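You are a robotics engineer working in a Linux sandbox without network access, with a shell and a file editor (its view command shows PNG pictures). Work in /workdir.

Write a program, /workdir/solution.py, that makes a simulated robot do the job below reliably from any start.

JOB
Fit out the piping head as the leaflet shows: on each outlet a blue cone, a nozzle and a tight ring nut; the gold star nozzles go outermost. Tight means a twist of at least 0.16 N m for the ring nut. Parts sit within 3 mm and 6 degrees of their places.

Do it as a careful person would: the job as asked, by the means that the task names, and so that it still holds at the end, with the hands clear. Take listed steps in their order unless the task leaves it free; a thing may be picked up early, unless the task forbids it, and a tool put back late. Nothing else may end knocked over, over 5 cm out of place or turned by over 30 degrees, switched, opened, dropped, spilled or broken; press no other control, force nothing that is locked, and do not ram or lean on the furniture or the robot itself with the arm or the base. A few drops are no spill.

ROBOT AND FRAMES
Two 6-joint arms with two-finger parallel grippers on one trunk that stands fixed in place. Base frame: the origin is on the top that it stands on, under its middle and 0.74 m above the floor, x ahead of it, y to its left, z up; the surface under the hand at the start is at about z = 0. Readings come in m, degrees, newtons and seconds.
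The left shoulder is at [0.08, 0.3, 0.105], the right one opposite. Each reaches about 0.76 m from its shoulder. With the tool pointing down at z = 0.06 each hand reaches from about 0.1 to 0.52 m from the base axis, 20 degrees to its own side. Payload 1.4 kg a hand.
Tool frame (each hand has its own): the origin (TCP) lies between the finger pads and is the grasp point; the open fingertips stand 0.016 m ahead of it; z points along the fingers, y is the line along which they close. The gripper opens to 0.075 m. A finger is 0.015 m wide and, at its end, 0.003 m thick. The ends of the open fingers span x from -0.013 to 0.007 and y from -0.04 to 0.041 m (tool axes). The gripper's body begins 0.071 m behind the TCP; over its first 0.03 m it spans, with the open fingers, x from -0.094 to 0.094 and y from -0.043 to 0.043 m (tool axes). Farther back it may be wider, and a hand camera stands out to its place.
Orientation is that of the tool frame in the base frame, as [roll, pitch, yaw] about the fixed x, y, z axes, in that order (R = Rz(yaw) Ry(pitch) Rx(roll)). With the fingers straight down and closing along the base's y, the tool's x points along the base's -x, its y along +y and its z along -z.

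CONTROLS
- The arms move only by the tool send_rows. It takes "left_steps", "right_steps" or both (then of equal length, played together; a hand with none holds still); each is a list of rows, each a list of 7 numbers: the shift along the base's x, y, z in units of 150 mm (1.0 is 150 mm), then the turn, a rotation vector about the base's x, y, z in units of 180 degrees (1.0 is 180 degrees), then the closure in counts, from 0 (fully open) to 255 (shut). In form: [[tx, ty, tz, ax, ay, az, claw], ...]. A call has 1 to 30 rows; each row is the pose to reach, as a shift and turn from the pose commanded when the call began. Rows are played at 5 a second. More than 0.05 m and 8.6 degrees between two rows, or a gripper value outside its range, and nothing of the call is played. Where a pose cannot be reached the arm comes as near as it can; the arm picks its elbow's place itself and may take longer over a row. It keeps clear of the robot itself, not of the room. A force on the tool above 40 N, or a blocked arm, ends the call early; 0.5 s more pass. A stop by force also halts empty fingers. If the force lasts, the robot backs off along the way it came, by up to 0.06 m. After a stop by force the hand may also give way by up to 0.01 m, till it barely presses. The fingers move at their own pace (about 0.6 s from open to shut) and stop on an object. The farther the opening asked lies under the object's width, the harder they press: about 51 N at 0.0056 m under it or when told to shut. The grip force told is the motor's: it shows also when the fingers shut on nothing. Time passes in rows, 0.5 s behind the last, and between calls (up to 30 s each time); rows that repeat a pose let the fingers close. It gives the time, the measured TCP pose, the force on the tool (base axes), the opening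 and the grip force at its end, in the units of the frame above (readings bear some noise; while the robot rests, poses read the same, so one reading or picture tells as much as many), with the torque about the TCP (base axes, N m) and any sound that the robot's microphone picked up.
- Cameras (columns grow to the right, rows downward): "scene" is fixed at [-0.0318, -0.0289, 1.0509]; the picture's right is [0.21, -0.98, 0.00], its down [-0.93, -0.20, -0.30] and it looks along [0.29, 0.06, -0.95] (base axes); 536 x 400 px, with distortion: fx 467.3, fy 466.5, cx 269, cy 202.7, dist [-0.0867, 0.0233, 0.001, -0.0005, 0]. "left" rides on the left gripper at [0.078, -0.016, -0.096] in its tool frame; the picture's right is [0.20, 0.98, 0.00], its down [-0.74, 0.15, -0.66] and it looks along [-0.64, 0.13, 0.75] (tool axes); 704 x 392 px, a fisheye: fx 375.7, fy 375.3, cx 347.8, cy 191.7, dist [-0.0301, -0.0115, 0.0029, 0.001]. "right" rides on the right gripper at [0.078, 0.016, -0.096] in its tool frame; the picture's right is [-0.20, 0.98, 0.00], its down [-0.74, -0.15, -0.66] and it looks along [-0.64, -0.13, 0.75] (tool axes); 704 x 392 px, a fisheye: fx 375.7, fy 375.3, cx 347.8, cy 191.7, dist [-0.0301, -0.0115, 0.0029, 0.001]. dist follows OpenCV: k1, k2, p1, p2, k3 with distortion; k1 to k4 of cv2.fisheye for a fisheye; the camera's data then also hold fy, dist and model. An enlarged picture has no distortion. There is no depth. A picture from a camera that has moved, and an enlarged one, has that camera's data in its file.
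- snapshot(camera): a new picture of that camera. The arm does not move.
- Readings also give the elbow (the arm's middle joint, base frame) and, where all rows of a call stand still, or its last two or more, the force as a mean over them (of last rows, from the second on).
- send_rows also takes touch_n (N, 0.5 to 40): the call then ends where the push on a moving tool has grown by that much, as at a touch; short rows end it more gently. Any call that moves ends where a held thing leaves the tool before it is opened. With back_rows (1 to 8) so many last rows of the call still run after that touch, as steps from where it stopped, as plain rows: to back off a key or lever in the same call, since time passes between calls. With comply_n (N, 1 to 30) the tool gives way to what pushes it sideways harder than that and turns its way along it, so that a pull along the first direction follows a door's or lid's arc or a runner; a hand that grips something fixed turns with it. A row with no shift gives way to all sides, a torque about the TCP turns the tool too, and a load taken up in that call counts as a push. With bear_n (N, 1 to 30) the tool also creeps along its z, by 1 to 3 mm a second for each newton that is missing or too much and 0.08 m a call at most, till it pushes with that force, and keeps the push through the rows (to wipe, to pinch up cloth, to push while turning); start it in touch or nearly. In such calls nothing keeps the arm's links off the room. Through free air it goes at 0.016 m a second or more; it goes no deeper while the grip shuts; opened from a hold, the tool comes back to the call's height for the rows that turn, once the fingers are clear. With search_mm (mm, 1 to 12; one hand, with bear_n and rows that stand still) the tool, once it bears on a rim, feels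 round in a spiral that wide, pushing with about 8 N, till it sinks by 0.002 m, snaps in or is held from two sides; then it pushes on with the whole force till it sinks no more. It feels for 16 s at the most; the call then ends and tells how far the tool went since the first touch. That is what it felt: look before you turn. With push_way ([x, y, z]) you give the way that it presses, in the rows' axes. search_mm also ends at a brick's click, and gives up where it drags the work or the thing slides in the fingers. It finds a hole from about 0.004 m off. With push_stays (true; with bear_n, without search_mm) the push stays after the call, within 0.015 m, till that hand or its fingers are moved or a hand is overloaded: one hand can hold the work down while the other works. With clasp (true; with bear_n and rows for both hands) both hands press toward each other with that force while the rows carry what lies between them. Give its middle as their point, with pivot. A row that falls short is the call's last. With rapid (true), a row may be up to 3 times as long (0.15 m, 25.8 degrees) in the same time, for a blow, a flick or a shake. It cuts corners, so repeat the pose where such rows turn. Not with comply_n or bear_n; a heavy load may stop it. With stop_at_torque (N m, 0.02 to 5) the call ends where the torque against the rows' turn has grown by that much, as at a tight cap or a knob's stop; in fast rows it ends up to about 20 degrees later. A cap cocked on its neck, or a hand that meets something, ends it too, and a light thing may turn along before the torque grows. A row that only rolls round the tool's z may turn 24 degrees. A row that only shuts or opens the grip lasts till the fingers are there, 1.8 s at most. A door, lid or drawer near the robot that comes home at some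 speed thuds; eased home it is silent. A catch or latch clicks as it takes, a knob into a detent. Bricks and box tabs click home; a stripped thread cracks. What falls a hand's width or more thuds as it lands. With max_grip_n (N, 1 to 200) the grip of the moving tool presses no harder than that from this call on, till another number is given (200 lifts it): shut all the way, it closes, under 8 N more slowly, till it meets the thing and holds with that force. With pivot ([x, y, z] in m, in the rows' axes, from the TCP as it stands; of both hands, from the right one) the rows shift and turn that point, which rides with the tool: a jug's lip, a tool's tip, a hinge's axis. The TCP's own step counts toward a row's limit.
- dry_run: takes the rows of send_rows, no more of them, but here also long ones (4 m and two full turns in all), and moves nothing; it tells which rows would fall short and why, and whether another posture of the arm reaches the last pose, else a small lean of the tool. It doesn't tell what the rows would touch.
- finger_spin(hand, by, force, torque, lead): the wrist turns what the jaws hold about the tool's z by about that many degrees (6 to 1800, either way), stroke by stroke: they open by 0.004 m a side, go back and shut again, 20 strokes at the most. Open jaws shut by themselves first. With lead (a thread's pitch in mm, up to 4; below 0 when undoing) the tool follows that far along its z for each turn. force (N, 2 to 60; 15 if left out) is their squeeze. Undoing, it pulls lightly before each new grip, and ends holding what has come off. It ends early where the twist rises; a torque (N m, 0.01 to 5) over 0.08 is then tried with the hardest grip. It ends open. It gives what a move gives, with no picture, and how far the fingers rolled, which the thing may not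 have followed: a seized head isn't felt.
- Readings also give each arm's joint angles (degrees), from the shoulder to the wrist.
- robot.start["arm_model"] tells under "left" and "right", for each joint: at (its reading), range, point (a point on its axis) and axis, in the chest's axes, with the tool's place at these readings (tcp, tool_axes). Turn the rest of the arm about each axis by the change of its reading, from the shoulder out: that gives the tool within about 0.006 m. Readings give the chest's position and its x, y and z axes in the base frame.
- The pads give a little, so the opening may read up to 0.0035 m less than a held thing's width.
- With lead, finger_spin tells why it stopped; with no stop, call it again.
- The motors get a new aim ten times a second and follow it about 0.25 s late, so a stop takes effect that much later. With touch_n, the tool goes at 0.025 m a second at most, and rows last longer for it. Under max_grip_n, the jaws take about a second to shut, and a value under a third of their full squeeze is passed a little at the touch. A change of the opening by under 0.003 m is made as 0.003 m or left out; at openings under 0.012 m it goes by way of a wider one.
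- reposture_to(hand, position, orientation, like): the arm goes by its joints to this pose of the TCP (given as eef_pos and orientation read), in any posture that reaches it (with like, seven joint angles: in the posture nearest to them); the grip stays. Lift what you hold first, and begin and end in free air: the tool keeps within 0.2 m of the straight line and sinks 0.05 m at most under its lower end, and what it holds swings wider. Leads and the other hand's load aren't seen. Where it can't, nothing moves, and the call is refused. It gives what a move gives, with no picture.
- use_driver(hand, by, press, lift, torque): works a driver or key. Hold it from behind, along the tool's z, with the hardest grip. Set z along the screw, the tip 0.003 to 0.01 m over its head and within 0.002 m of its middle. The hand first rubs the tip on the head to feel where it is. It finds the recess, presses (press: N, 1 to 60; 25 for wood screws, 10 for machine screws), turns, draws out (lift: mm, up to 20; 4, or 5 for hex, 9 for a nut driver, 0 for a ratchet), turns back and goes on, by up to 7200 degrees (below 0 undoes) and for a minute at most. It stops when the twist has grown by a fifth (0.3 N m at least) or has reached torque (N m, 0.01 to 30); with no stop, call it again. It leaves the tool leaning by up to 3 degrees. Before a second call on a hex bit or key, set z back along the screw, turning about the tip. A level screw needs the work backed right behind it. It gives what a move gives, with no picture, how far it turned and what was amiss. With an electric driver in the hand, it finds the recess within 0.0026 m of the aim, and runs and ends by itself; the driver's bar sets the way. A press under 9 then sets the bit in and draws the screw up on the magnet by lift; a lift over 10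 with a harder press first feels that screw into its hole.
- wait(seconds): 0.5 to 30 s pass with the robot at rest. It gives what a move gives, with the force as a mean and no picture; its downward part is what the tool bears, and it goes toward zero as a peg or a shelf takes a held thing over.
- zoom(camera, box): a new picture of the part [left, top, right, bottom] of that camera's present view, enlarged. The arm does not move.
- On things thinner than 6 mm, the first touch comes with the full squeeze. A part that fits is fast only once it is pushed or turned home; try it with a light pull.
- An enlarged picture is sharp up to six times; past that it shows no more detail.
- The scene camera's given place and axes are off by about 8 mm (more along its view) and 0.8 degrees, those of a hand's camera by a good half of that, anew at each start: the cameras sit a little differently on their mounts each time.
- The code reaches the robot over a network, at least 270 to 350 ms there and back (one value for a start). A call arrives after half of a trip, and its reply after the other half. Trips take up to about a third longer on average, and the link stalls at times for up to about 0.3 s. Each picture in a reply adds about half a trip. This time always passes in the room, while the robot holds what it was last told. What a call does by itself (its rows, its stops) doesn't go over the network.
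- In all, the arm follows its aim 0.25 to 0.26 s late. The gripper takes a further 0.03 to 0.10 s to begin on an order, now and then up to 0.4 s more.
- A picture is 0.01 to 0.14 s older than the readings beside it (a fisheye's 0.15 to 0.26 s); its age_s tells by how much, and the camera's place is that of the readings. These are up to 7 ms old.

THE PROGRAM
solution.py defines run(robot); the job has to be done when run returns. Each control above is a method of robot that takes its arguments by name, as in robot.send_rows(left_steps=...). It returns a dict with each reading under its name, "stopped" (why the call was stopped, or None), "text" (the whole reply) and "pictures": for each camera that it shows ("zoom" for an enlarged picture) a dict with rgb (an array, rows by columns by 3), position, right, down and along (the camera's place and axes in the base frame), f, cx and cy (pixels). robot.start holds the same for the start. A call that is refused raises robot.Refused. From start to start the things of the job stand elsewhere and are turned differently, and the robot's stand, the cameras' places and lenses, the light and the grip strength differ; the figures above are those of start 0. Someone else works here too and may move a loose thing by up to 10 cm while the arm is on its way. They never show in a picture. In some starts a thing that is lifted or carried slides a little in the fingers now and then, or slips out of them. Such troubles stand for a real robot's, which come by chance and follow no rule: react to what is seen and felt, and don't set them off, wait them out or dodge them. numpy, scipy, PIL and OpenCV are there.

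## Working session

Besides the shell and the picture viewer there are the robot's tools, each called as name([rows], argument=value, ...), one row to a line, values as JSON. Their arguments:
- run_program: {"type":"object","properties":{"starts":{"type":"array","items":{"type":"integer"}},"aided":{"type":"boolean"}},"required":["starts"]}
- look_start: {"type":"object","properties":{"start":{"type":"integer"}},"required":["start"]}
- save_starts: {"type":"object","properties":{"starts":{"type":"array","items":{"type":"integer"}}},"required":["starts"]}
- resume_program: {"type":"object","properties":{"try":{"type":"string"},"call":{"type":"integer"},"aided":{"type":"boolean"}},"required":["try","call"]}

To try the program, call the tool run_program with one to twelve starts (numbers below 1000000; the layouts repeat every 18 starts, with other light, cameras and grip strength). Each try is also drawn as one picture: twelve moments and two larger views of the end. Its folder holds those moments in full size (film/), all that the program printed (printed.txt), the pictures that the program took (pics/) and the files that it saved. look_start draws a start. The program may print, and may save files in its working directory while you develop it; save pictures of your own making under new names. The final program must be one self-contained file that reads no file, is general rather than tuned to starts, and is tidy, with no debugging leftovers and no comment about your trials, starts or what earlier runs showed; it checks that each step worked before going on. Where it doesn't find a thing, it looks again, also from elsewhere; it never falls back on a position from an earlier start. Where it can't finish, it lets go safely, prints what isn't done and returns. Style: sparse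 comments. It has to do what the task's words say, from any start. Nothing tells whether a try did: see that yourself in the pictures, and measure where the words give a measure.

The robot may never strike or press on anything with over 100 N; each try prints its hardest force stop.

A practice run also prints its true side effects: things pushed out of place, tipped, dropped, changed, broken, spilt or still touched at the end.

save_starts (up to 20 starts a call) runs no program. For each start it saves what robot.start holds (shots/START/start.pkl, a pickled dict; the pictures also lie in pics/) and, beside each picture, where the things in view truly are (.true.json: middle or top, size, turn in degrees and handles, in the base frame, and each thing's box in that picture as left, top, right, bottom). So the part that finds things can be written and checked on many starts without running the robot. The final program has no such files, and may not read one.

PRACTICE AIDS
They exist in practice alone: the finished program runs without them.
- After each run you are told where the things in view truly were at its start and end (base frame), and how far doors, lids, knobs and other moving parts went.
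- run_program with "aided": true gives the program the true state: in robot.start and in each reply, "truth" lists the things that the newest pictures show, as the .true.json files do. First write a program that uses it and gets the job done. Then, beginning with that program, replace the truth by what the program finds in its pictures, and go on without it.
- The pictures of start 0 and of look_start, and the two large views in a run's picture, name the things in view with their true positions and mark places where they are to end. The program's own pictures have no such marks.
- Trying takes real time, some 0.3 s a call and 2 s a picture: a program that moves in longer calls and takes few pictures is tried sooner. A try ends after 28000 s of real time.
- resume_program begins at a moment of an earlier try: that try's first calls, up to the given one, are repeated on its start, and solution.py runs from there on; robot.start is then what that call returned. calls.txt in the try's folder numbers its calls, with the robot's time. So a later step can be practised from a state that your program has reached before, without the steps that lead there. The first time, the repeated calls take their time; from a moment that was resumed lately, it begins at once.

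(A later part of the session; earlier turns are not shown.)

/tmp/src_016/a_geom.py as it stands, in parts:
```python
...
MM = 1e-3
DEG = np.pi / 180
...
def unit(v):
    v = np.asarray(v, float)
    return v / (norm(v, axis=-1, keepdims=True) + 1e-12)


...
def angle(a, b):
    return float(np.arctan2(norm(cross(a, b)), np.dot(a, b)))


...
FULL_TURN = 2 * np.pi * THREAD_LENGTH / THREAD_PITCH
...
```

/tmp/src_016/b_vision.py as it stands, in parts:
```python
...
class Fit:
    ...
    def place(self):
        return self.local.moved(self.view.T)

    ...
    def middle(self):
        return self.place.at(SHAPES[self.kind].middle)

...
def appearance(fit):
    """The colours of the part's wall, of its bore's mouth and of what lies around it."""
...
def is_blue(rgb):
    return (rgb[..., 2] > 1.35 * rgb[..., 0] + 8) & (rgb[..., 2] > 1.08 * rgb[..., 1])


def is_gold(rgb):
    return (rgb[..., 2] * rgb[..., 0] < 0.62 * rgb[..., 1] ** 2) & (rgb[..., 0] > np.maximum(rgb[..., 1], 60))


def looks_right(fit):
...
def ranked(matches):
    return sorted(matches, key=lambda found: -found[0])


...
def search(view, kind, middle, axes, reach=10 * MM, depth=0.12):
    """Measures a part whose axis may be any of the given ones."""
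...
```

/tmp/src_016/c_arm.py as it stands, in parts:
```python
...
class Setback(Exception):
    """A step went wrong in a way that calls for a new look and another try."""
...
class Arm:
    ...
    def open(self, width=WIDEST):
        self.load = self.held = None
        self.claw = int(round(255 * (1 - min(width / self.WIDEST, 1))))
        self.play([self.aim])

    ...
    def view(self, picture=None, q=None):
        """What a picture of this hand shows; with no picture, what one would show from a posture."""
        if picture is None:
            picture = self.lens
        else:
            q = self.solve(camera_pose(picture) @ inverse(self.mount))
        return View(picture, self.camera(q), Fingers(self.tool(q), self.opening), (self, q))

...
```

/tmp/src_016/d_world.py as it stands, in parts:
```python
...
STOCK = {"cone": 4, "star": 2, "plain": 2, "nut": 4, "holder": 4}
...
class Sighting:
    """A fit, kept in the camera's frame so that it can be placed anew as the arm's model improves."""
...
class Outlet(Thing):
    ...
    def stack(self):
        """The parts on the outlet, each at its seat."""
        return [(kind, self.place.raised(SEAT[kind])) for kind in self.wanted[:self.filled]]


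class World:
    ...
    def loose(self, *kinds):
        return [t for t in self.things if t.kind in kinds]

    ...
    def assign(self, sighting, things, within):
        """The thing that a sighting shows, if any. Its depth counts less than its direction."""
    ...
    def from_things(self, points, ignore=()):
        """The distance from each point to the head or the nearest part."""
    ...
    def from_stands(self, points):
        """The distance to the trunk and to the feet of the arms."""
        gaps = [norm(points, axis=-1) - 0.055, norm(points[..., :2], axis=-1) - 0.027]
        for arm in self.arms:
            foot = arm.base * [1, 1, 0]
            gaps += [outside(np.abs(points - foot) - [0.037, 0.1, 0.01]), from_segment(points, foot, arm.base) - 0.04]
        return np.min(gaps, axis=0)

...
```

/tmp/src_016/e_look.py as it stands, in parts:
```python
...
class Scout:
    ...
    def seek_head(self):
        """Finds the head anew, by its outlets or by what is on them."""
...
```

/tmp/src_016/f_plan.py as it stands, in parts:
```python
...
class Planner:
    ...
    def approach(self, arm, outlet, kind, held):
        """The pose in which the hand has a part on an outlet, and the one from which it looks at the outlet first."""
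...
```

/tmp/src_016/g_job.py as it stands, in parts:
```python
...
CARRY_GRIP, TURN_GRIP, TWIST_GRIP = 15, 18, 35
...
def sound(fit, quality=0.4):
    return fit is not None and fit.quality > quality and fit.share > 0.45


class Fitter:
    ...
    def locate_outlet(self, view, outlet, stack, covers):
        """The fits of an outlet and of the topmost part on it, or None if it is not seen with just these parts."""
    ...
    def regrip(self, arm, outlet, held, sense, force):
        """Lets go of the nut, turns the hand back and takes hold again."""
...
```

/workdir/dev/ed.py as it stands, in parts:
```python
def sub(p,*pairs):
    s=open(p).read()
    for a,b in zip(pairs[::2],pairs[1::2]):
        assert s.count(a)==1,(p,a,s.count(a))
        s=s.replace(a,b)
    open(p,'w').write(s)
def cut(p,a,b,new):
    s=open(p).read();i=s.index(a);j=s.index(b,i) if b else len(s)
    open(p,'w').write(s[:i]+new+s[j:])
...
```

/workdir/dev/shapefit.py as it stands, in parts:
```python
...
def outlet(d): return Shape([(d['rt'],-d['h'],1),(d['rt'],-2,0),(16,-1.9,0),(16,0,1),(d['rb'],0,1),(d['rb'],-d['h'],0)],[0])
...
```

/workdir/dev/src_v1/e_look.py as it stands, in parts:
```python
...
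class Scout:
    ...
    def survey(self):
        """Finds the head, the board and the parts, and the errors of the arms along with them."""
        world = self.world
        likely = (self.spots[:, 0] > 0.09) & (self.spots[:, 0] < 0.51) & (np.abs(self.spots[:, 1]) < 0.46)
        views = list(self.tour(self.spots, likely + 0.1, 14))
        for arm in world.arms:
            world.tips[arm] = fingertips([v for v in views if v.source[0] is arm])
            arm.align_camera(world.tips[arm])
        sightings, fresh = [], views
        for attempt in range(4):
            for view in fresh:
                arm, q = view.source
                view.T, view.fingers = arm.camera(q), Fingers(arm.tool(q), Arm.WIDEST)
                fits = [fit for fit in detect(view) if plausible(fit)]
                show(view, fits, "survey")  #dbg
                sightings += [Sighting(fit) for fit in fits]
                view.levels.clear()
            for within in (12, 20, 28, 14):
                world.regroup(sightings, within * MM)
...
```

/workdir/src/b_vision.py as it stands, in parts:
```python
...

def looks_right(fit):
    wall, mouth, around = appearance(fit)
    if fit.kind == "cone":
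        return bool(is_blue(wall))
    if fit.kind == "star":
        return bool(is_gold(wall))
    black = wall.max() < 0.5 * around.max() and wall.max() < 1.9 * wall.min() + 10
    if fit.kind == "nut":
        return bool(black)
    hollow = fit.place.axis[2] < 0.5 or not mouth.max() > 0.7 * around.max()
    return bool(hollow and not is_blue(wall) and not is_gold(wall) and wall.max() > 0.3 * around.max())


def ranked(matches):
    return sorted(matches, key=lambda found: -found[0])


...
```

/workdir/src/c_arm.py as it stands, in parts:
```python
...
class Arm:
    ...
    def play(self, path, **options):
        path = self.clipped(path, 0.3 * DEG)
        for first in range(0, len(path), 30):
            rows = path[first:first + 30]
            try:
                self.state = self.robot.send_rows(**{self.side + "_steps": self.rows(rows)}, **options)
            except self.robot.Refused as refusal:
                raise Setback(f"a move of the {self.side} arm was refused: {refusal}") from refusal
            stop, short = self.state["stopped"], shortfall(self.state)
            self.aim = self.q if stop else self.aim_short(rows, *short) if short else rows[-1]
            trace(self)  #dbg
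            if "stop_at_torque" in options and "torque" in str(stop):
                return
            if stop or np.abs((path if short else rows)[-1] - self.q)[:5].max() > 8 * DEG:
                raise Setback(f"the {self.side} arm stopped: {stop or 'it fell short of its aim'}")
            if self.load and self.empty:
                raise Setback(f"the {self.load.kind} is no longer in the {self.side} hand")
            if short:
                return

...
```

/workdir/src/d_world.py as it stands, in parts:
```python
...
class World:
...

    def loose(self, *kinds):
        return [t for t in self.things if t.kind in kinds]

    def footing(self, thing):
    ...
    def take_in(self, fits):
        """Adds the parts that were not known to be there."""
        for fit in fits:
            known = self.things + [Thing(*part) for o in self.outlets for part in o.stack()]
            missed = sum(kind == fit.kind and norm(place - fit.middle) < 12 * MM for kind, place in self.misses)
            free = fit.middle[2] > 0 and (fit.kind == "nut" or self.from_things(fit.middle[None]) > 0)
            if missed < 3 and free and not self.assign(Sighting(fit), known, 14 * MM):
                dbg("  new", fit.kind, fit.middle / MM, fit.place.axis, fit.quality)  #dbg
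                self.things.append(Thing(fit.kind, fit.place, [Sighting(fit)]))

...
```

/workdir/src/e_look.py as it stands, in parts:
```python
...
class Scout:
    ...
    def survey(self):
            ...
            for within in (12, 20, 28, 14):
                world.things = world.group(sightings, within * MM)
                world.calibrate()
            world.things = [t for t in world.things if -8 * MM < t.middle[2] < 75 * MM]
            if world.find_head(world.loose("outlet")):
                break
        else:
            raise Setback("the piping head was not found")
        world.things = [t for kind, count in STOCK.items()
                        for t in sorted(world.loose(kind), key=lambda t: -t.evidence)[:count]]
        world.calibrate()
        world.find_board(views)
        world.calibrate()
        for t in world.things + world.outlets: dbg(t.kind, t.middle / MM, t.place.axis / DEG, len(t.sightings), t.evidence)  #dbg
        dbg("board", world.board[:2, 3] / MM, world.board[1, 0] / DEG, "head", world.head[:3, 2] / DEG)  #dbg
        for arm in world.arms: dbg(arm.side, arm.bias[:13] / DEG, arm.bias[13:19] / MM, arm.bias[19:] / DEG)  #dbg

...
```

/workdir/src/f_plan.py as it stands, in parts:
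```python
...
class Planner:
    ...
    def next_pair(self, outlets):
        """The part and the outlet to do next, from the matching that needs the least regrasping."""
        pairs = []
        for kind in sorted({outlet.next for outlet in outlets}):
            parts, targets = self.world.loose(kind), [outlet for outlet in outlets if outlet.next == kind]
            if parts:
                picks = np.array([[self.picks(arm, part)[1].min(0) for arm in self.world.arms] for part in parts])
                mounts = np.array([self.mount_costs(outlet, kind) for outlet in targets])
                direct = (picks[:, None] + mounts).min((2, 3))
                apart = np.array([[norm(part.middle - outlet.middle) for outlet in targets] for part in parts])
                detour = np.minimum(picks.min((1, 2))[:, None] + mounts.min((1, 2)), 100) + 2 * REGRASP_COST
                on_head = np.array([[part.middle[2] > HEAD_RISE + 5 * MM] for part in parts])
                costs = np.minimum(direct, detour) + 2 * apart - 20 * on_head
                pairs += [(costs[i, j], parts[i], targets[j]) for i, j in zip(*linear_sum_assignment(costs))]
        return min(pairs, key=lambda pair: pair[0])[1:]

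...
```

```bash
cd /workdir && cat -n src/g_job.py
```

```text
     1	
     2	
     3	# ---------------------------------------------------------------- the job
     4	
     5	CARRY_GRIP, TURN_GRIP, TWIST_GRIP = 15, 18, 35
     6	# The wrist's friction reads as up to about 0.2 N m, so this much leaves well over 0.16 N m on the nut.
     7	TIGHT_READING = 0.5
     8	
     9	
    10	def sound(fit, quality=0.4):
    11	    return fit is not None and fit.quality > quality and fit.share > 0.45
    12	
    13	
    14	class Fitter:
    15	    def __init__(self, robot):
    16	        self.arms = [Arm(robot, side) for side in ("left", "right")]
    17	        self.world = World(self.arms)
    18	        self.scout = Scout(self.world)
    19	        self.planner = Planner(self.world, self.scout)
    20	        self.surveys, self.lost = 0, dict.fromkeys(SEAT, 0)
    21	
    22	    def locate(self, arm, part):
    23	        """A close look at a loose part; forgets the part if it is not there."""
    24	        view = arm.close_up(part.middle, 42 * MM)
    25	        fit = track(view, part.kind, part.place, 14 * MM, lean=10 * DEG)
    26	        if not sound(fit, 0.5):
    27	            fits = [fit, search(view, part.kind, part.middle, [UP, *fallen_axes(part.kind)], 14 * MM)]
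    28	            fit = best_of(filter(sound, fits))
    29	        show(view, [fit], "locate")  #dbg
    30	        if fit is None or not looks_right(fit):
    31	            self.world.forget(part)
    32	            raise Setback(f"a {part.kind} is not where it was seen")
    33	        dbg("  see", part.kind, fit.quality, fit.share, fit.middle / MM, (fit.middle - part.middle) / MM, fit.place.axis / DEG)  #dbg
    34	        return self.world.observe(part, fit)
    35	
    36	    def check_grip(self, arm, view=None):
    37	        """Measures how the part lies in the fingers; gives its place."""
    38	        kind = arm.load.kind
    39	        guess = arm.held.moved(arm.tool())
    40	        middle = guess.at(SHAPES[kind].middle)
    41	        view = view or arm.close_up(middle, 36 * MM)
    42	        fit = track(view, kind, guess, lean=10 * DEG)
    43	        if not sound(fit, 0.5):
    44	            axes = [turn(arm.tool()[:3, 1] * lean) @ guess.axis for lean in np.arange(-48, 49, 12) * DEG]
    45	            fit = best_of(f for f in (fit, search(view, kind, middle, axes)) if sound(f, 0.3))
    46	        show(view, [fit], "grip")  #dbg
    47	        if fit is None:
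    48	            raise Setback(f"the {kind} is not to be seen in the {arm.side} hand")
    49	        was = arm.held  #dbg
    50	        arm.held = fit.place.moved(view.fingers.to_tool)
    51	        dbg("  grip", fit.quality, fit.share, "change", (arm.held.foot - was.foot) / MM, angle(was.axis, arm.held.axis) / DEG, "w", arm.opening / MM)  #dbg
    52	        return fit.place
    53	
    54	    def locate_outlet(self, view, outlet, stack, covers):
    55	        """The fits of an outlet and of the topmost part on it, or None if it is not seen with just these parts."""
    56	        kind, guess = stack[-1] if stack else ("outlet", outlet.place)
    57	        axis = self.world.head[:3, 2]
    58	        top = base = track(view, kind, guess, 12 * MM, 0.04, covers, 3 * DEG)
    59	        if not sound(top) or (stack and not looks_right(top)) or angle(top.place.axis, axis) > 6 * DEG:
    60	            show(view, [top], "nooutlet", covers)  #dbg
    61	            return None
    62	        if stack:
    63	            base = outlet_under(top)
    64	            covers = [*covers, *((SHAPES[k], base.place.raised(SEAT[k])) for k, _ in stack)]
    65	            seen = track(view, "outlet", Place(base.place.foot, axis), 3 * MM, 0, covers, 0.2 * DEG)
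    66	            if seen: dbg("  under", seen.quality, seen.share, (seen.middle - base.middle) / MM)  #dbg
    67	            if seen and seen.quality > 0.4 and norm(seen.middle - base.middle) < 2.5 * MM:
    68	                base = seen
    69	        show(view, [top, base], "outlet", covers)  #dbg
    70	        dbg("  outlet", kind, top.quality, top.share, base.place.foot / MM, (base.middle - outlet.middle) / MM, top.place.axis / DEG)  #dbg
    71	        return (base, top) if norm(base.middle - outlet.middle) < 12 * MM else None
    72	
    73	    def hover(self, arm, T):
    74	        goal = arm.joints_for(T)
    75	        if arm.slack(goal) < -6 * DEG:
    76	            raise Setback(f"the {arm.side} arm cannot reach there")
    77	        self.scout.go(arm, arm.clipped(goal))
    78	        arm.settle()
    79	
    80	    def withdraw(self, arm, height, way=UP):
    81	        T = arm.tool()
    82	        while height > 5 * MM and arm.slack(arm.joints_for(lifted(T, height, way))) < -DEG:
    83	            height -= 5 * MM
    84	        arm.glide(lifted(T, height, way), within=3 * MM, tries=1)
    85	
    86	    def pick(self, arm, part, T, held):
    87	        planned = held.moved(T)
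    88	        self.hover(arm, lifted(T, LIFT))
    89	        arm.open(JAWS[part.kind])
    90	        self.world.take_in(fit for fit in detect(arm.snapshot(), STOCK) if plausible(fit) and fit.quality > 0.5)
    91	        for height, within in ((18 * MM, 2 * MM), (0, 1.2 * MM)):
    92	            place = self.locate(arm, part)
    93	            if self.world.adopt(part):
    94	                raise Setback(f"a {part.kind} sits on an outlet already")
    95	            if norm(place.foot - planned.foot) > 15 * MM or angle(place.axis, planned.axis) > 12 * DEG:
    96	                raise Setback(f"a {part.kind} lies otherwise than it seemed")
    97	            T = aligned(T, held, place)
    98	            arm.glide(lifted(T, height), within=within, tries=4)
    99	        arm.shut(CARRY_GRIP)
   100	        if arm.empty:
   101	            self.planner.failed.append((arm, T))
   102	            raise Setback(f"the {arm.side} hand missed the {part.kind}")
   103	        self.world.remove(part)
   104	        arm.load, arm.held = part, place.moved(inverse(arm.tool()))
   105	        self.withdraw(arm, LIFT)
   106	        self.check_grip(arm)
   107	
   108	    def release(self, arm, way=UP):
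   109	        """Lets the part go, backs off and looks where it has come to rest."""
   110	        part = arm.load
   111	        part.place = arm.held.moved(arm.tool())
   112	        self.world.things.append(part)
   113	        arm.open(JAWS[part.kind])
   114	        self.withdraw(arm, LIFT, way)
   115	        self.locate(arm, part)
   116	
   117	    def set_down(self, arm, T, held):
   118	        """Lets the part go on the board, where it would be with this pose and grip."""
   119	        place = held.moved(T)
   120	        self.hover(arm, lifted(aligned(T, arm.held, place), LIFT))
   121	        with contextlib.suppress(Setback):
   122	            self.check_grip(arm)
   123	        arm.glide(lifted(aligned(T, arm.held, place), 4 * MM), within=1.5 * MM, tries=3)
   124	        arm.press(-7 * MM * UP)
   125	        self.release(arm)
   126	
   127	    def aim_at(self, arm, outlet):
   128	        """Brings the held part beside and over an outlet and looks; gives the line along which it has to go."""
   129	        kind = arm.load.kind
   130	        for _ in range(3):
   131	            T, beside = self.planner.approach(arm, outlet, kind, arm.held)
   132	            self.hover(arm, beside)
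   133	            view = arm.close_up([outlet.middle, arm.held.moved(arm.tool()).at(SHAPES[kind].middle)], 32 * MM)
   134	            covers = [(SHAPES[kind], self.check_grip(arm, view))]
   135	            found = self.locate_outlet(view, outlet, outlet.stack(), covers)
   136	            if found:
   137	                top = Sighting(found[1])
   138	                base = self.world.observe(outlet, found[0])
   139	                foot = top.place.at(-SEAT["cone"]) if top.kind == "cone" else base.foot
   140	                return Place(foot, base.axis + self.world.head[:3, 2])
   141	            for count in reversed(range(outlet.filled)):
   142	                if self.locate_outlet(view, outlet, outlet.stack()[:count], covers):
   143	                    outlet.filled = count
   144	                    self.world.misses.append((outlet.next, outlet.middle))
   145	                    raise Setback(f"a {outlet.next} no longer sits on its outlet")
   146	            self.planner.failed.append((arm, T))
   147	            self.scout.seek_head()
   148	        raise Setback("an outlet is not to be seen")
   149	
   150	    def mount(self, arm, outlet):
   151	        part = arm.load
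   152	        rest, mouth, clear = np.array(STOPS[part.kind]) * MM
   153	
   154	        def over(height):
   155	            return aligned(arm.tool(), arm.held, line.raised(height))
   156	
   157	        for _ in range(3):
   158	            line = self.aim_at(arm, outlet)
   159	            arm.glide(over(clear), within=2.5 * MM, tries=2)
   160	            arm.glide(over(mouth), within=2 * MM, tries=2)
   161	            self.check_grip(arm)
   162	            arm.servo(over(mouth))
   163	            arm.glide(over(rest + MM), step=7 * MM, within=1.5 * MM, tries=1)
   164	            arm.press(-5 * MM * line.axis)
   165	            side, height = line.split(arm.held.moved(arm.tool()).foot)
   166	            dbg("  pressed", side / MM, (height - rest) / MM)  #dbg
   167	            if height - rest < 2.5 * MM and norm(side) < 4 * MM:
   168	                break
   169	            self.planner.failed.append((arm, arm.tool()))
   170	            self.withdraw(arm, clear - height, line.axis)
   171	        else:
   172	            raise Setback(f"the {part.kind} did not go on")
   173	        if part.kind == "nut":
   174	            arm.load, outlet.nut = None, line.raised(rest)
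   175	            outlet.filled += 1
   176	            self.screw(arm, outlet, arm.held)
   177	        else:
   178	            self.release(arm, line.axis)
   179	            if not self.world.adopt(part):
   180	                raise Setback(f"the {part.kind} does not sit right")
   181	
   182	    def locate_nut(self, arm, outlet):
   183	        guess, nozzle = outlet.nut, outlet.wanted[1]
   184	        view = arm.close_up(guess.at(14 * MM), 40 * MM)
   185	        covers = [(SHAPES[nozzle], guess.raised(SEAT[nozzle] - SEAT["nut"]))]
   186	        fit = track(view, "nut", guess, 10 * MM, 0.04, covers, 2 * DEG)
   187	        show(view, [fit], "nut" if sound(fit, 0.3) else "nonut", covers)  #dbg
   188	        if not sound(fit, 0.3) or not looks_right(fit):
   189	            outlet.filled, outlet.turned = 2, 0.0
   190	            self.world.misses.append(("nut", outlet.middle))
   191	            raise Setback("a nut is not to be seen on its outlet")
   192	        dbg("  nut", fit.quality, fit.share, fit.place.foot / MM, (fit.place.foot - guess.foot) / MM, fit.place.axis / DEG)  #dbg
   193	        outlet.nut = Place(fit.place.foot, fit.place.axis + self.world.head[:3, 2])
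   194	
   195	    def arc(self, arm, outlet, held, place, sense, pitch=0.0):
   196	        """Close postures that turn the hand round the nut as far as there is room. Sense 1 tightens."""
   197	        angles = sense * np.arange(0, 230, 1.5) * DEG
   198	        axis = place.frame([0, 1.0, 0])
   199	        screwing = pose(about(2, -angles), -np.outer(angles * pitch / (2 * np.pi), UP))
   200	        q = arm.joints_for(axis @ screwing @ inverse(axis) @ aligned(arm.tool(), held, place))
   201	        slack = arm.slack(q)
   202	        gaps = self.world.clearance(arm, np.nan_to_num(q), JAWS["nut"], [outlet])
   203	        free = (slack >= np.clip(slack[0], -2 * DEG, STROKE_SLACK)) & (gaps >= min(gaps[0], 0) - MM)
   204	        return arm.playable(q[1:np.argmin(np.r_[free, False])])
   205	
   206	    def regrip(self, arm, outlet, held, sense, force):
   207	        """Lets go of the nut, turns the hand back and takes hold again."""
   208	        stopped = arm.state["stopped"]
   209	        place = Place((held.moved(arm.tool()).foot + outlet.nut.foot) / 2, outlet.nut.axis)
   210	        arm.open(JAWS["nut"])
   211	        if stopped:
   212	            arm.settle(1.0)
   213	        arm.sweep(self.arc(arm, outlet, held, place, -sense)[::-8][::-1])
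   214	        self.locate_nut(arm, outlet)
   215	        arm.servo(aligned(arm.tool(), held, outlet.nut), 1.2 * MM, 3)
   216	        arm.shut(force)
   217	        if abs(arm.opening - 42 * MM) > 4 * MM:
   218	            raise Setback("the fingers did not get hold of the nut")
   219	
   220	    def stroke(self, arm, outlet, held, sense=1):
   221	        """Turns the gripped nut as far as the wrist goes; tells whether it met a stop."""
   222	        before, place = arm.tool(), held.moved(arm.tool())
   223	        bearing = 2 * MM if outlet.turned < np.pi else 0
   224	        path = self.arc(arm, outlet, held, place.raised(-bearing), sense, THREAD_PITCH)
   225	        arm.sweep(path[::-5][::-1], stop_at_torque=0.25 if sense > 0 else 1.5)
   226	        twist = -sense * turn_of(arm.tool()[:3, :3] @ before[:3, :3].T) @ place.axis
   227	        outlet.turned += sense * ((twist + 1) % (2 * np.pi) - 1)
   228	        dbg("  stroke", len(path) * 1.5, outlet.turned / DEG, bool(arm.state["stopped"]), arm.state[arm.side + "_torque"])  #dbg
   229	        return bool(arm.state["stopped"])
   230	
   231	    def twist(self, arm, outlet, held):
   232	        """Leans on the nut a little more at a time; tells whether it stands the tightening torque."""
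   233	        place = held.moved(arm.tool())
   234	        before = arm.q  #dbg
   235	        for q in self.arc(arm, outlet, held, place, 1)[2:10]:
   236	            arm.play([q] * 3, rapid=True)
   237	            torque = np.dot(arm.state[arm.side + "_torque"], place.axis)
   238	            dbg("  twist", torque, (arm.aim - arm.q)[5] / DEG, (arm.q - before)[5] / DEG)  #dbg
   239	            if torque > TIGHT_READING and (arm.aim - arm.q)[5] > 3 * DEG:
   240	                return True
   241	        return False
   242	
   243	    def undo(self, arm, outlet, held):
   244	        """Backs a nut that has jammed short of its seat off the thread, so that it can start afresh."""
   245	        outlet.restarted = True
   246	        for _ in range(20):
   247	            if outlet.turned < -30 * DEG:
   248	                break
   249	            self.regrip(arm, outlet, held, -1, 1.5 * TWIST_GRIP)
   250	            self.stroke(arm, outlet, held, -1)
   251	        outlet.turned = max(outlet.turned, 0.0)
   252	
   253	    def screw(self, arm, outlet, first_grip):
   254	        """Runs a nut down its thread and tightens it. The fingers are round it already."""
   255	        held = grip("nut", np.arctan2(-first_grip.axis[0], -first_grip.axis[2])).raised(-MM)
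   256	        stopped = arm.claw == 255 and self.stroke(arm, outlet, first_grip)
   257	        stalls, limit = 0, outlet.turned + 1.5 * FULL_TURN
   258	        while not outlet.tight and stalls < 3 and outlet.turned < limit:
   259	            due, before = stopped or outlet.turned > FULL_TURN, outlet.turned
   260	            self.regrip(arm, outlet, held, 1, TWIST_GRIP if due else TURN_GRIP)
   261	            if not (due and self.twist(arm, outlet, held)):
   262	                stopped = self.stroke(arm, outlet, held)
   263	                stalls = stalls + 1 if outlet.turned - before < 12 * DEG else 0
   264	            elif outlet.turned > 0.8 * FULL_TURN or outlet.restarted:
   265	                outlet.tight = True
   266	            else:
   267	                self.undo(arm, outlet, held)
   268	                stopped = False
   269	        self.leave_nut(arm, outlet, held)
   270	        if not outlet.tight:
   271	            raise Setback("a nut did not come tight")
   272	
   273	    def leave_nut(self, arm, outlet, held):
   274	        """Opens the hand, turns it to where it can rise over the nozzle, and does so."""
   275	        rise, place = STOPS["nut"][2] * MM, outlet.nut
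   276	
   277	        def room(path):
   278	            q = arm.joints_for(lifted(arm.tool(path), rise, place.axis))
   279	            gaps = self.world.clearance(arm, np.nan_to_num(q), JAWS["nut"], [outlet])
   280	            return np.minimum(np.minimum(arm.slack(q) / DEG, gaps / MM), 3)
   281	
   282	        arm.open(JAWS["nut"])
   283	        path = max((np.vstack([arm.q, self.arc(arm, outlet, held, place, sense)[5::6]]) for sense in (1, -1)),
   284	                   key=lambda path: room(path).max())
   285	        arm.sweep(path[1:room(path).argmax() + 1])
   286	        self.withdraw(arm, rise, place.axis)
   287	
   288	    def return_to_nut(self, outlet):
   289	        outlet.visits += 1
   290	        costs = self.planner.mount_costs(outlet, "nut")
   291	        side, lean = np.unravel_index(costs.argmin(), costs.shape)
   292	        arm, held = self.arms[side], grip("nut", LEANS[lean])
   293	        arm.open(JAWS["nut"])
   294	        T, beside = self.planner.approach(arm, outlet, "nut", held)
   295	        self.planner.failed.append((arm, T))
   296	        self.hover(arm, beside)
   297	        outlet.nut = outlet.place.raised(SEAT["nut"] + THREAD_LENGTH / 2)
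   298	        self.locate_nut(arm, outlet)
   299	        for height in (STOPS["nut"][2] * MM, 0):
   300	            arm.glide(aligned(T, held, outlet.nut.raised(height)), within=2 * MM, tries=2)
   301	        self.screw(arm, outlet, held)
   302	
   303	    def find_parts(self, outlets):
   304	        """Seeks the parts that these outlets need next; tells whether any is at hand."""
   305	        for kind in sorted({outlet.next for outlet in outlets}):
   306	            needed = sum(outlet.next == kind for outlet in outlets)
   307	            if len(self.world.loose(kind)) < needed - self.lost[kind]:
   308	                self.scout.seek(kind, needed - self.lost[kind])
   309	            self.lost[kind] = max(0, needed - len(self.world.loose(kind)))
   310	        return any(self.world.loose(outlet.next) for outlet in outlets)
   311	
   312	    def advance(self):
   313	        """Does the next step of the job; tells whether there was any."""
   314	        if not self.world.outlets:
   315	            self.surveys += 1
   316	            if self.surveys > 3:
   317	                return False
   318	            self.scout.survey()
   319	        checkpoint(self)  #dbg
   320	        for outlet in self.world.outlets:
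   321	            if outlet.next is None and not outlet.tight and outlet.visits < 5:
   322	                self.return_to_nut(outlet)
   323	                return True
   324	        for stage in range(3):
   325	            outlets = [outlet for outlet in self.world.outlets if outlet.filled == stage]
   326	            if self.find_parts(outlets):
   327	                part, outlet = self.planner.next_pair(outlets)
   328	                dbg("STEP", part.kind, part.middle / MM, angle(part.place.axis, UP) / DEG, "to", self.world.outlets.index(outlet))  #dbg
   329	                arm, T, held, release = self.planner.grasp(part, outlet)
   330	                self.pick(arm, part, T, held)
   331	                if release is None:
   332	                    self.mount(arm, outlet)
   333	                else:
   334	                    self.set_down(arm, release, held)
   335	                return True
   336	        return False
   337	
   338	    def free_hand(self, arm):
   339	        """Backs a hand away from the work, and puts down what it holds."""
   340	        with contextlib.suppress(Setback):
   341	            arm.play([arm.aim] * 3)
   342	        if arm.load and arm.empty:
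   343	            self.world.misses.append((arm.load.kind, arm.tool()[:3, 3]))
   344	            arm.load = None
   345	        if arm.claw == 255 and not arm.load:
   346	            arm.open(arm.opening + 15 * MM)
   347	        if self.world.clearance(arm, arm.q, arm.opening, loaded=True) < 15 * MM:
   348	            at_outlet = any(norm(o.place.split(arm.tool()[:3, 3])[0]) < 25 * MM for o in self.world.outlets)
   349	            self.withdraw(arm, 55 * MM, self.world.head[:3, 2] if at_outlet else UP)
   350	        if arm.load:
   351	            frames = self.planner.resting_frames(arm.load.kind, [])
   352	            poses, costs = self.planner.costs(arm, arm.load.kind, frames, [arm.held], [])
   353	            self.set_down(arm, poses.reshape(-1, 4, 4)[(costs[..., 0] - 5 * frames[..., 2, 2]).argmin()], arm.held)
   354	
   355	    def recover(self, trouble):
   356	        report(trouble)
   357	        for arm in self.arms:
   358	            for _ in range(4):
   359	                try:
   360	                    self.free_hand(arm)
   361	                    break
   362	                except Setback as more:
   363	                    report(more)
   364	
   365	    def work(self):
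   366	        for _ in range(60):
   367	            try:
   368	                if any(arm.load for arm in self.arms) or not self.advance():
   369	                    break
   370	            except Setback as trouble:
   371	                self.recover(trouble)
   372	
   373	    def finish(self):
   374	        for arm in self.arms:
   375	            try:
   376	                self.scout.park(arm)
   377	            except Setback as trouble:
   378	                self.recover(trouble)
   379	        left = [f"outlet {i + 1} lacks: {', '.join(outlet.wanted[outlet.filled:] or ['tightening'])}"
   380	                for i, outlet in enumerate(self.world.outlets) if not outlet.tight]
   381	        if not self.world.outlets:
   382	            left = ["nothing was fitted"]
   383	        print("Not done: " + "; ".join(left) if left else "All four outlets are fitted and their nuts are tight.")
   384	
   385	
   386	def report(trouble):
   387	    dbg("SETBACK", trouble)  #dbg
   388	    print(f"Setback: {trouble}")
   389	
   390	
   391	def run(robot):
   392	    fitter = Fitter(robot)
   393	    fitter.work()
   394	    fitter.finish()
```

```bash
cd /workdir && ls runs | tail -12 && cat dev/ed.py dev/ck.py dev/replay.py dev/sum.py && grep -h -B3 -A22 "left the tool" runs/016_start27/log.txt | grep -v "servo\|route" | cut -c1-200 | head -90
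```

```text
012_start17
013_start17
014_start17
015_start9
016_start19
016_start20
016_start25
016_start27
016_start28
016_start32
016_start33
016_start35
def sub(p,*pairs):
    s=open(p).read()
    for a,b in zip(pairs[::2],pairs[1::2]):
        assert s.count(a)==1,(p,a,s.count(a))
        s=s.replace(a,b)
    open(p,'w').write(s)
def cut(p,a,b,new):
    s=open(p).read();i=s.index(a);j=s.index(b,i) if b else len(s)
    open(p,'w').write(s[:i]+new+s[j:])
A,B,C,D,E,F,G=('/workdir/src/%s.py'%n for n in 'a_geom b_vision c_arm d_world e_look f_plan g_job'.split())
# F = ck('runs/X/ck_NNNN.pkl')
exec(open('/workdir/dev/replay.py').read())
import io
class _Rb:
    def dry_run(**k): return {'text':''}
def ck(path):
    class U(pickle.Unpickler):
        def persistent_load(s,k): return _Rb if k=='robot' else np.zeros(k,np.uint8) if isinstance(k,tuple) else globals()[k]
    return U(open(path,'rb')).load()[1]
# load(run, dname) -> (view, fits) from a d_*.pkl and its picture
exec(open('/workdir/dev/lib.py').read())
def dbg(*a): print(*a)
def load(path):
    run=os.path.dirname(path)
    T,to_tool,opening,side,q,n,fits=pickle.load(open(path,'rb'))
    pics=sorted(glob.glob(run+'/pics/*.png'),key=lambda f:(int(os.path.basename(f).split('_')[0]),f))
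    pics=[p for p in pics if not os.path.basename(p).startswith('000_')]
    f=pics[n-1]; j=json.load(open(f[:-4]+'.json')); j['rgb']=cv2.imread(f)[:,:,::-1]
    return View(j,T,Fingers(inverse(to_tool),opening)),[x and (x[0],Place(x[1],x[2])) for x in fits],f
import sys,re,glob
for pat in sys.argv[1:]:
  for d in sorted(glob.glob(f'/workdir/runs/{pat}*')):
    L=open(d+'/log.txt').read().splitlines()
    sb=[re.sub(r' \d+s\] SETBACK','',l)[:90] for l in L if 'SETBACK' in l]
    stops=[l.split()[4] for l in L if '  stroke' in l and 'True' in l]
    slides=[l.split()[0] for l in L if '  grip' in l and (max(abs(float(x)) for x in re.search(r'change \[(.*?)\]',l)[1].split())>2.5 or float(l.split()[-3])>4)]
    print(d.split('/')[-1],L[-1][:45],'steps',sum('STEP' in l for l in L),'stops',stops,'slides',slides,'dry',sum('] dry' in l for l in L),'short',sum('out of reach' in l for l in L))
    for s in sb[:12]: print('   ',s)
[553 925s]   twist 0.3 2.64 9.76
[554 927s]   twist 0.41 3.42 10.53
[555 928s]   twist 0.48 4.26 11.24
[557 933s]   !! stopped in row 11 (right hand): the held thing left the tool; the commanded pose is now the measured one ['stopped in row 11 (right hand): the held thing left the tool; the commanded p
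[557 933s] SETBACK the right arm stopped: stopped in row 11 (right hand): the held thing left the tool; the commanded pose is now the measured one
[569 950s]   nut 0.65 0.7 [255.1 -51.4  53.7] [ 0.4  0.8 -2.9] [ 0.8 -0.6 57.3]
[579 963s]   nut 0.62 0.7 [254.1 -54.   53.7] [-1.  -2.6  0.1] [ 1.  -0.4 57.3]
[583 969s]   twist 0.35 3.23 1.4
[584 970s]   twist 0.33 2.85 3.33
[585 972s]   twist 0.24 2.82 4.89
[586 973s]   twist 0.15 2.21 7.05
[587 975s]   twist 0.17 1.91 8.89
[588 976s]   twist 0.27 2.41 9.93
[589 978s]   twist 0.36 3.11 10.78
[590 979s]   twist 0.51 3.55 11.88
--
[789 1330s]   stroke 220.5 994.19 False [-0.1, 0.02, 0.12]
[793 1337s]   nut 0.61 0.72 [253.8  16.4  55.1] [ 0.5  0.  -1.4] [ 0.8 -0.4 57.3]
[798 1350s]   !! stopped in row 24 (right hand): the held thing left the tool; the commanded pose is now the measured one ['stopped in row 24 (right hand): the held thing left the tool; the commanded 
[798 1350s] SETBACK the right arm stopped: stopped in row 24 (right hand): the held thing left the tool; the commanded pose is now the measured one
[811 1375s]   nut 0.73 0.58 [254.9  17.7  53.6] [ 0.8 -0.8 -3.1] [ 0.5  0.5 57.3]
[821 1388s]   nut 0.53 0.65 [254.6  22.   53.4] [-0.3  4.3 -0.1] [ 0.6  0.1 57.3]
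[827 1398s]   !! stopped in row 6 (left hand): the torque grew by the amount asked; the commanded pose is now the measured one ['stopped in row 6 (left hand): the torque grew by the amount asked; the 
[827 1398s]   stroke 220.5 1017.62 True [-0.03, 0.03, -0.17]
[832 1404s]   nut 0.56 0.72 [253.   20.4  53.4] [-1.6 -1.6 -0. ] [ 0.6  0.1 57.3]
[837 1411s]   twist 0.54 3.82 0.78
```

```bash
cd /workdir && for d in runs/016_start*; do echo == $d; grep -h "stroke\|twist\|left the tool\|STEP nut" $d/log.txt | grep -v SETBACK | sed -e 's/\[[0-9]* [0-9]*s\] *//' -e 's/!! stopped.*left the tool.*/LEFT/' -e 's/STEP nut.*/\nNUT/' | awk '/^stroke/{printf "s%d%s ", $3, ($4=="True"?"*":"")} /^twist/{printf "t(%.2f,%.1f,%.1f) ", $2,$3,$4} /^LEFT/{printf "LEFT "} /^NUT/{printf "\n"}' ; echo; done | cut -c1-700
```

```text
== runs/016_start19

s122 s341 s560 s780 s999 s1085* t(0.61,4.4,0.2) 
s95 s316 s538 s760 s980 s1078* t(0.37,3.3,1.3) t(0.29,2.7,3.4) t(0.30,2.9,4.8) t(0.51,4.0,5.2) 
LEFT 
s134 s355 s580 s802 s1023 LEFT LEFT 
s17* t(0.59,4.1,0.5) s-204 s224 s231* t(0.38,3.4,1.2) t(0.34,3.4,2.8) t(0.37,3.2,4.5) t(0.52,3.8,5.5) 


s114 s334 s552 s772 s993 s1109* t(0.60,4.2,0.4) 
== runs/016_start20

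s104 s324 s544 s764 s984 s1112* t(0.43,3.6,1.0) t(0.56,4.3,1.9) 
s112 s277 s441 s606 s771 s933 s1096* t(0.40,3.4,1.0) t(0.33,3.0,3.0) t(0.13,2.0,5.4) t(0.19,2.5,6.5) t(0.26,2.9,7.5) t(0.33,3.1,8.8) t(0.40,3.7,9.7) t(0.47,3.9,10.9) LEFT t(0.40,3.0,1.4) t(0.33,2.7,3.2) t(0.31,2.6,4.8) t(0.13,1.2,7.7) t(0.25,2.1,8.3) t(0.33,2.9,9.0) t(0.43,3.3,10.0) t(0.50,3.8,11.0) 
s156 s380 s605 s833 s1057 s1103* t(0.38,3.9,0.8) t(0.64,5.1,1.2) 
s62 s233 s404 s577 s749 s921 s1095 t(0.49,3.3,1.3) t(0.56,4.1,2.1) 
== runs/016_start25

s88 s306 s526 s746 s964 s1172* t(0.55,4.3,0.4) 
s79 s296 s516 s734 s953 s1168* t(0.62,4.3,0.4) 
s103 s327 s547 s767 s989 s1072* t(0.39,3.4,1.1) t(0.41,3.6,2.4) t(0.35,3.2,4.3) t(0.37,3.4,5.7) t(0.41,4.0,6.5) t(0.63,4.2,7.8) 
s78 s256 s440 s622 s803 s985 s1081* t(0.26,2.3,2.6) t(0.24,2.3,4.2) t(0.31,2.8,5.4) t(0.34,2.7,7.1) t(0.38,2.7,8.7) t(0.35,2.7,10.4) t(0.40,2.9,11.8) t(0.53,3.6,12.7) 
== runs/016_start27

s83 s302 s522 s739 s958 s1132* t(0.51,3.7,0.9) 
s123 s343 s561 s779 s996 s1102* t(0.35,3.9,0.8) t(0.33,3.6,2.6) t(0.31,3.2,4.5) t(0.20,2.4,6.9) t(0.16,2.1,8.7) t(0.30,2.6,9.8) t(0.41,3.4,10.5) t(0.48,4.3,11.2) LEFT t(0.35,3.2,1.4) t(0.33,2.9,3.3) t(0.24,2.8,4.9) t(0.15,2.2,7.0) t(0.17,1.9,8.9) t(0.27,2.4,9.9) t(0.36,3.1,10.8) t(0.51,3.5,11.9) 
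s93 s313 s533 s755 s973 s1096* t(0.64,4.3,0.3) 
s116 s334 s556 s775 s994 LEFT s1017* t(0.54,3.8,0.8) 
== runs/016_start28

s114 s335 s557 s774 s994 LEFT s1001* t(0.41,3.1,1.5) t(0.54,3.7,2.4) 
s85 s307 s528 s750 s970 s1098* t(0.54,4.3,0.4) 
s110 s331 s551 s771 s991 s1091* t(0.30,2.9,1.7) t(0.20,2.5,3.7) t(0.20,2.4,5.3) t(0.45,3.4,5.8) t(0.51,4.1,6.7) 
s121 s342 s562 s783 s1003 s1071* t(0.42,2.6,2.0) t(0.35,3.1,3.1) t(0.32,2.5,5.3) t(0.25,2.2,7.1) t(0.22,1.6,9.2) t(0.32,2.6,9.7) t(0.49,3.5,10.4) t(0.58,4.1,11.4) 
== runs/016_start32

s95 s312 s530 s748 s967 s1094* t(0.28,2.6,2.0) t(0.38,2.9,3.2) t(0.48,3.8,3.9) t(0.56,4.2,5.0) 
s94 s314 s535 s753 s974 s1079* t(0.19,2.3,2.3) t(0.26,2.3,3.8) t(0.34,3.0,4.6) t(0.45,3.8,5.5) t(0.61,4.3,6.5) 
s126 s347 s567 s787 s1007 LEFT s1012* t(0.68,4.3,0.2) 
s134 s354 s574 s796 s1017 s1074* t(0.42,3.2,1.4) t(0.38,2.9,3.3) t(0.48,3.5,4.2) t(0.63,4.4,4.8) 
== runs/016_start33

s128 s349 s570 s788 s1005 s1078* t(0.54,3.9,0.8) 
s87 s307 s527 s748 s970 s1075* t(0.48,3.5,1.1) t(0.42,3.4,2.8) t(0.32,2.7,5.0) t(0.31,2.9,6.4) t(0.45,3.7,7.1) t(0.64,4.2,8.1) 
s92 s314 s535 s755 s977 s1191* t(0.57,3.6,1.0) 
s97 s308 s521 s733 s946 s1077* t(0.28,2.7,1.9) t(0.32,3.1,3.1) t(0.51,4.0,3.8) 
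== runs/016_start35

s60 s281 s505 s725 s945 s1092* t(0.51,4.2,0.2) 
s49 s220 s393 s563 s738 s907 s1079* t(0.37,3.3,1.9) t(0.54,3.9,3.0) 
s34 s99 s166 s232 s301 s369 s438 s508 s576 s644 s712 s778 s845 s911 s978 s1042 s1098* t(0.42,2.1,0.2) t(0.55,2.8,0.3) t(0.69,3.6,0.3) 
```

```bash
cd /workdir && cat > /tmp/e1.py <<'EOF'
exec(open('/workdir/dev/ed.py').read())
# 1 colour test
cut(B,'def looks_right(fit):','def ranked(','''def looks_right(fit, expected=False):
    """Whether the colours suit the part. Metal mirrors its surroundings, so less is asked of an expected nozzle."""
    wall, mouth, around = appearance(fit)
    if fit.kind == "cone":
        return bool(is_blue(wall))
    if fit.kind == "nut":
        return bool(wall.max() < 0.5 * around.max() and wall.max() < 1.9 * wall.min() + 10)
    if expected and fit.quality > 0.55:
        return not is_blue(wall)
    if fit.kind == "star":
        return bool(is_gold(wall))
    hollow = fit.place.axis[2] < 0.5 or not mouth.max() > 0.7 * around.max()
    return bool(hollow and not is_blue(wall) and not is_gold(wall) and wall.max() > 0.3 * around.max())


''')
sub(G,'if fit is None or not looks_right(fit):\n            self.world.forget','if fit is None or not looks_right(fit, expected=True):\n            self.world.forget',
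 'if not sound(top) or (stack and not looks_right(top)) or angle(top.place.axis, axis) > 6 * DEG:',
 'if not sound(top) or (stack and not looks_right(top, expected=True)) or angle(top.place.axis, axis) > 6 * DEG:')
sub(G,'''        for _ in range(3):
            T, beside = self.planner.approach(arm, outlet, kind, arm.held)''','''        for attempt in range(4):
            T, beside = self.planner.approach(arm, outlet, kind, arm.held)''',
'''            for count in reversed(range(outlet.filled)):
                if self.locate_outlet(view, outlet, outlet.stack()[:count], covers):
                    outlet.filled = count
                    self.world.misses.append((outlet.next, outlet.middle))
                    raise Setback(f"a {outlet.next} no longer sits on its outlet")
            self.planner.failed.append((arm, T))
            self.scout.seek_head()
''','''            self.planner.failed.append((arm, T))
            if attempt == 0:
                continue
            for count in reversed(range(outlet.filled)):
                found = self.locate_outlet(view, outlet, outlet.stack()[:count], covers)
                if found and sound(found[1], 0.6):
                    outlet.filled = count
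                    self.world.misses.append((outlet.next, outlet.middle))
                    raise Setback(f"a {outlet.next} no longer sits on its outlet")
            self.scout.seek_head()
''')
# 4 strokes
sub(C,'''if "stop_at_torque" in options and "torque" in str(stop):''','''if "stop_at_torque" in options and re.search("torque|left the tool", str(stop)):''')
sub(G,'place, 1)[2:10]:','place, 1)[2:18]:',
'self.regrip(arm, outlet, held, 1, TWIST_GRIP if due else TURN_GRIP)','self.regrip(arm, outlet, held, 1, TWIST_GRIP if due or before > 0.75 * FULL_TURN else TURN_GRIP)')
# 5 phantoms
sub(D,'''            free = fit.middle[2] > 0 and (fit.kind == "nut" or self.from_things(fit.middle[None]) > 0)
            if missed < 3 and free and not self.assign(Sighting(fit), known, 14 * MM):
''','''            steep = unit(fit.middle - fit.view.eye)[2] < -0.55
            free = (min(fit.middle[2], self.from_stands(fit.middle)) > 3 * MM
                    and (fit.kind == "nut" or self.from_things(fit.middle[None]) > 0))
            if missed < 3 and steep and free and not self.assign(Sighting(fit), known, 14 * MM):
''','''        return [t for t in self.things if t.kind in kinds]
''','''        """The things of a kind that are not fitted, the surest first."""
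        return sorted((t for t in self.things if t.kind == kind), key=lambda t: -t.evidence)
''','def loose(self, *kinds):','def loose(self, kind):')
sub(E,'''        world.things = [t for kind, count in STOCK.items()
                        for t in sorted(world.loose(kind), key=lambda t: -t.evidence)[:count]]
''','''        world.things = [t for kind, count in STOCK.items() for t in world.loose(kind)[:count]]
''')
sub(F,'''            parts, targets = self.world.loose(kind), [outlet for outlet in outlets if outlet.next == kind]
''','''            targets = [outlet for outlet in outlets if outlet.next == kind]
            parts = self.world.loose(kind)[:len(targets)]
''')
EOF
python3 /tmp/e1.py && grep -n "loose(" src/*.py | cut -c1-160; cat dev/lib.py; for d in runs/016_start*; do grep -h "  outlet" $d/log.txt | awk '{print $4,$5,$6}'; done | sort | awk '{k=$1; n[k]++; q[k]=q[k]" "$2"/"$3} END{for(k in n) print k, n[k], q[k]}'
```

```text
src/d_world.py:88:    def loose(self, kind):
src/e_look.py:94:            if world.find_head(world.loose("outlet")):
src/e_look.py:98:        world.things = [t for kind, count in STOCK.items() for t in world.loose(kind)[:count]]
src/e_look.py:119:            if len(self.world.loose(kind)) >= count:
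src/f_plan.py:76:        ignore = [outlet, *(part for part in self.world.loose(kind) if norm(part.place.foot - place.foot) < 15 * MM)]
src/f_plan.py:129:            parts = self.world.loose(kind)[:len(targets)]
src/g_job.py:310:            if len(self.world.loose(kind)) < needed - self.lost[kind]:
src/g_job.py:312:            self.lost[kind] = max(0, needed - len(self.world.loose(kind)))
src/g_job.py:313:        return any(self.world.loose(outlet.next) for outlet in outlets)
import sys,pickle,json,glob,time,os
for f in sorted(glob.glob('/workdir/src/[a-y]_*.py')): exec(compile(open(f).read(),f,'exec'))
np.set_printoptions(precision=2,suppress=True,linewidth=200)
def truth(s):
    seen={}
    for c in ('scene','left','right'):
        for t in json.load(open(f'/workdir/shots/{s%18}/pics/000_{c}.true.json'))['things']: seen[(t['name'],tuple(t['centre']))]=t
    return list(seen.values())
NAMES={'blue cone':'cone','plain nozzle':'plain','star nozzle':'star','ring nut':'nut'}
def campose(p):
    U,_,V=np.linalg.svd(np.array([p['right'],p['down'],p['along']]).T);return pose(U@V,p['position'])
def rdpose(r,side): return pose(Rotation.from_euler('xyz',r[side+'_orientation'],degrees=True).as_matrix(),r[side+'_eef_pos'])
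def draw(view,fits,label=True):
    im=view.rgb[:,:,::-1].copy()
    for f in fits:
        if f is None: continue
        u=view.outline(SHAPES[f.kind],f.place,(),max(1e-3,3/view.scale(f.middle)))[1]
        for a in u: cv2.circle(im,(int(a[0]*8),int(a[1]*8)),4,(0,255,0),-1,cv2.LINE_AA,3)
        if label and len(u): cv2.putText(im,f'{f.kind[0]}{f.quality:.2f}',tuple((u.min(0)+[0,-2]).astype(int).tolist()),0,0.55,(0,0,255),2)
    return im
def tile(ims,n,out,sc=1):
    ims=[cv2.resize(i,None,fx=sc,fy=sc,interpolation=cv2.INTER_AREA) for i in ims]
    H=max(i.shape[0] for i in ims);W=max(i.shape[1] for i in ims);c=np.zeros(((len(ims)+n-1)//n*H,n*W,3),np.uint8)
    for k,i in enumerate(ims): c[k//n*H:k//n*H+i.shape[0],k%n*W:k%n*W+i.shape[1]]=i
    cv2.imwrite(out,c)
star 16  0.57/1.0 0.58/1.0 0.58/1.0 0.59/0.94 0.6/1.0 0.61/1.0 0.62/1.0 0.63/1.0 0.65/1.0 0.65/1.0 0.67/1.0 0.68/1.0 0.7/1.0 0.73/1.0 0.73/1.0 0.75/1.0
plain 16  0.64/0.8 0.66/0.85 0.69/0.88 0.7/0.87 0.72/0.87 0.72/0.89 0.74/0.77 0.74/0.88 0.75/0.91 0.77/0.89 0.78/0.88 0.78/0.89 0.78/0.9 0.78/0.92 0.79/0.91 0.82/0.85
cone 32  0.61/1.0 0.62/1.0 0.65/1.0 0.67/1.0 0.69/0.96 0.7/1.0 0.72/1.0 0.73/1.0 0.75/1.0 0.76/0.93 0.77/0.98 0.78/0.93 0.78/0.96 0.78/0.97 0.78/0.97 0.78/1.0 0.79/0.91 0.79/0.92 0.8/1.0 0.81/0.94 0.81/1.0 0.82/0.98 0.82/1.0 0.82/1.0 0.83/0.97 0.83/1.0 0.83/1.0 0.83/1.0 0.84/0.96 0.84/1.0 0.84/1.0 0.85/0.99
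outlet 33  0.55/0.87 0.63/1.0 0.65/0.96 0.65/1.0 0.67/0.96 0.68/0.94 0.69/0.92 0.69/0.98 0.71/0.94 0.72/0.9 0.72/0.95 0.72/1.0 0.73/0.94 0.73/0.97 0.74/0.94 0.74/1.0 0.75/0.98 0.75/1.0 0.76/0.94 0.76/0.94 0.76/0.94 0.76/0.97 0.76/1.0 0.76/1.0 0.77/0.96 0.77/0.97 0.77/1.0 0.77/1.0 0.78/1.0 0.8/0.85 0.81/0.89 0.82/0.67 0.83/0.85
```

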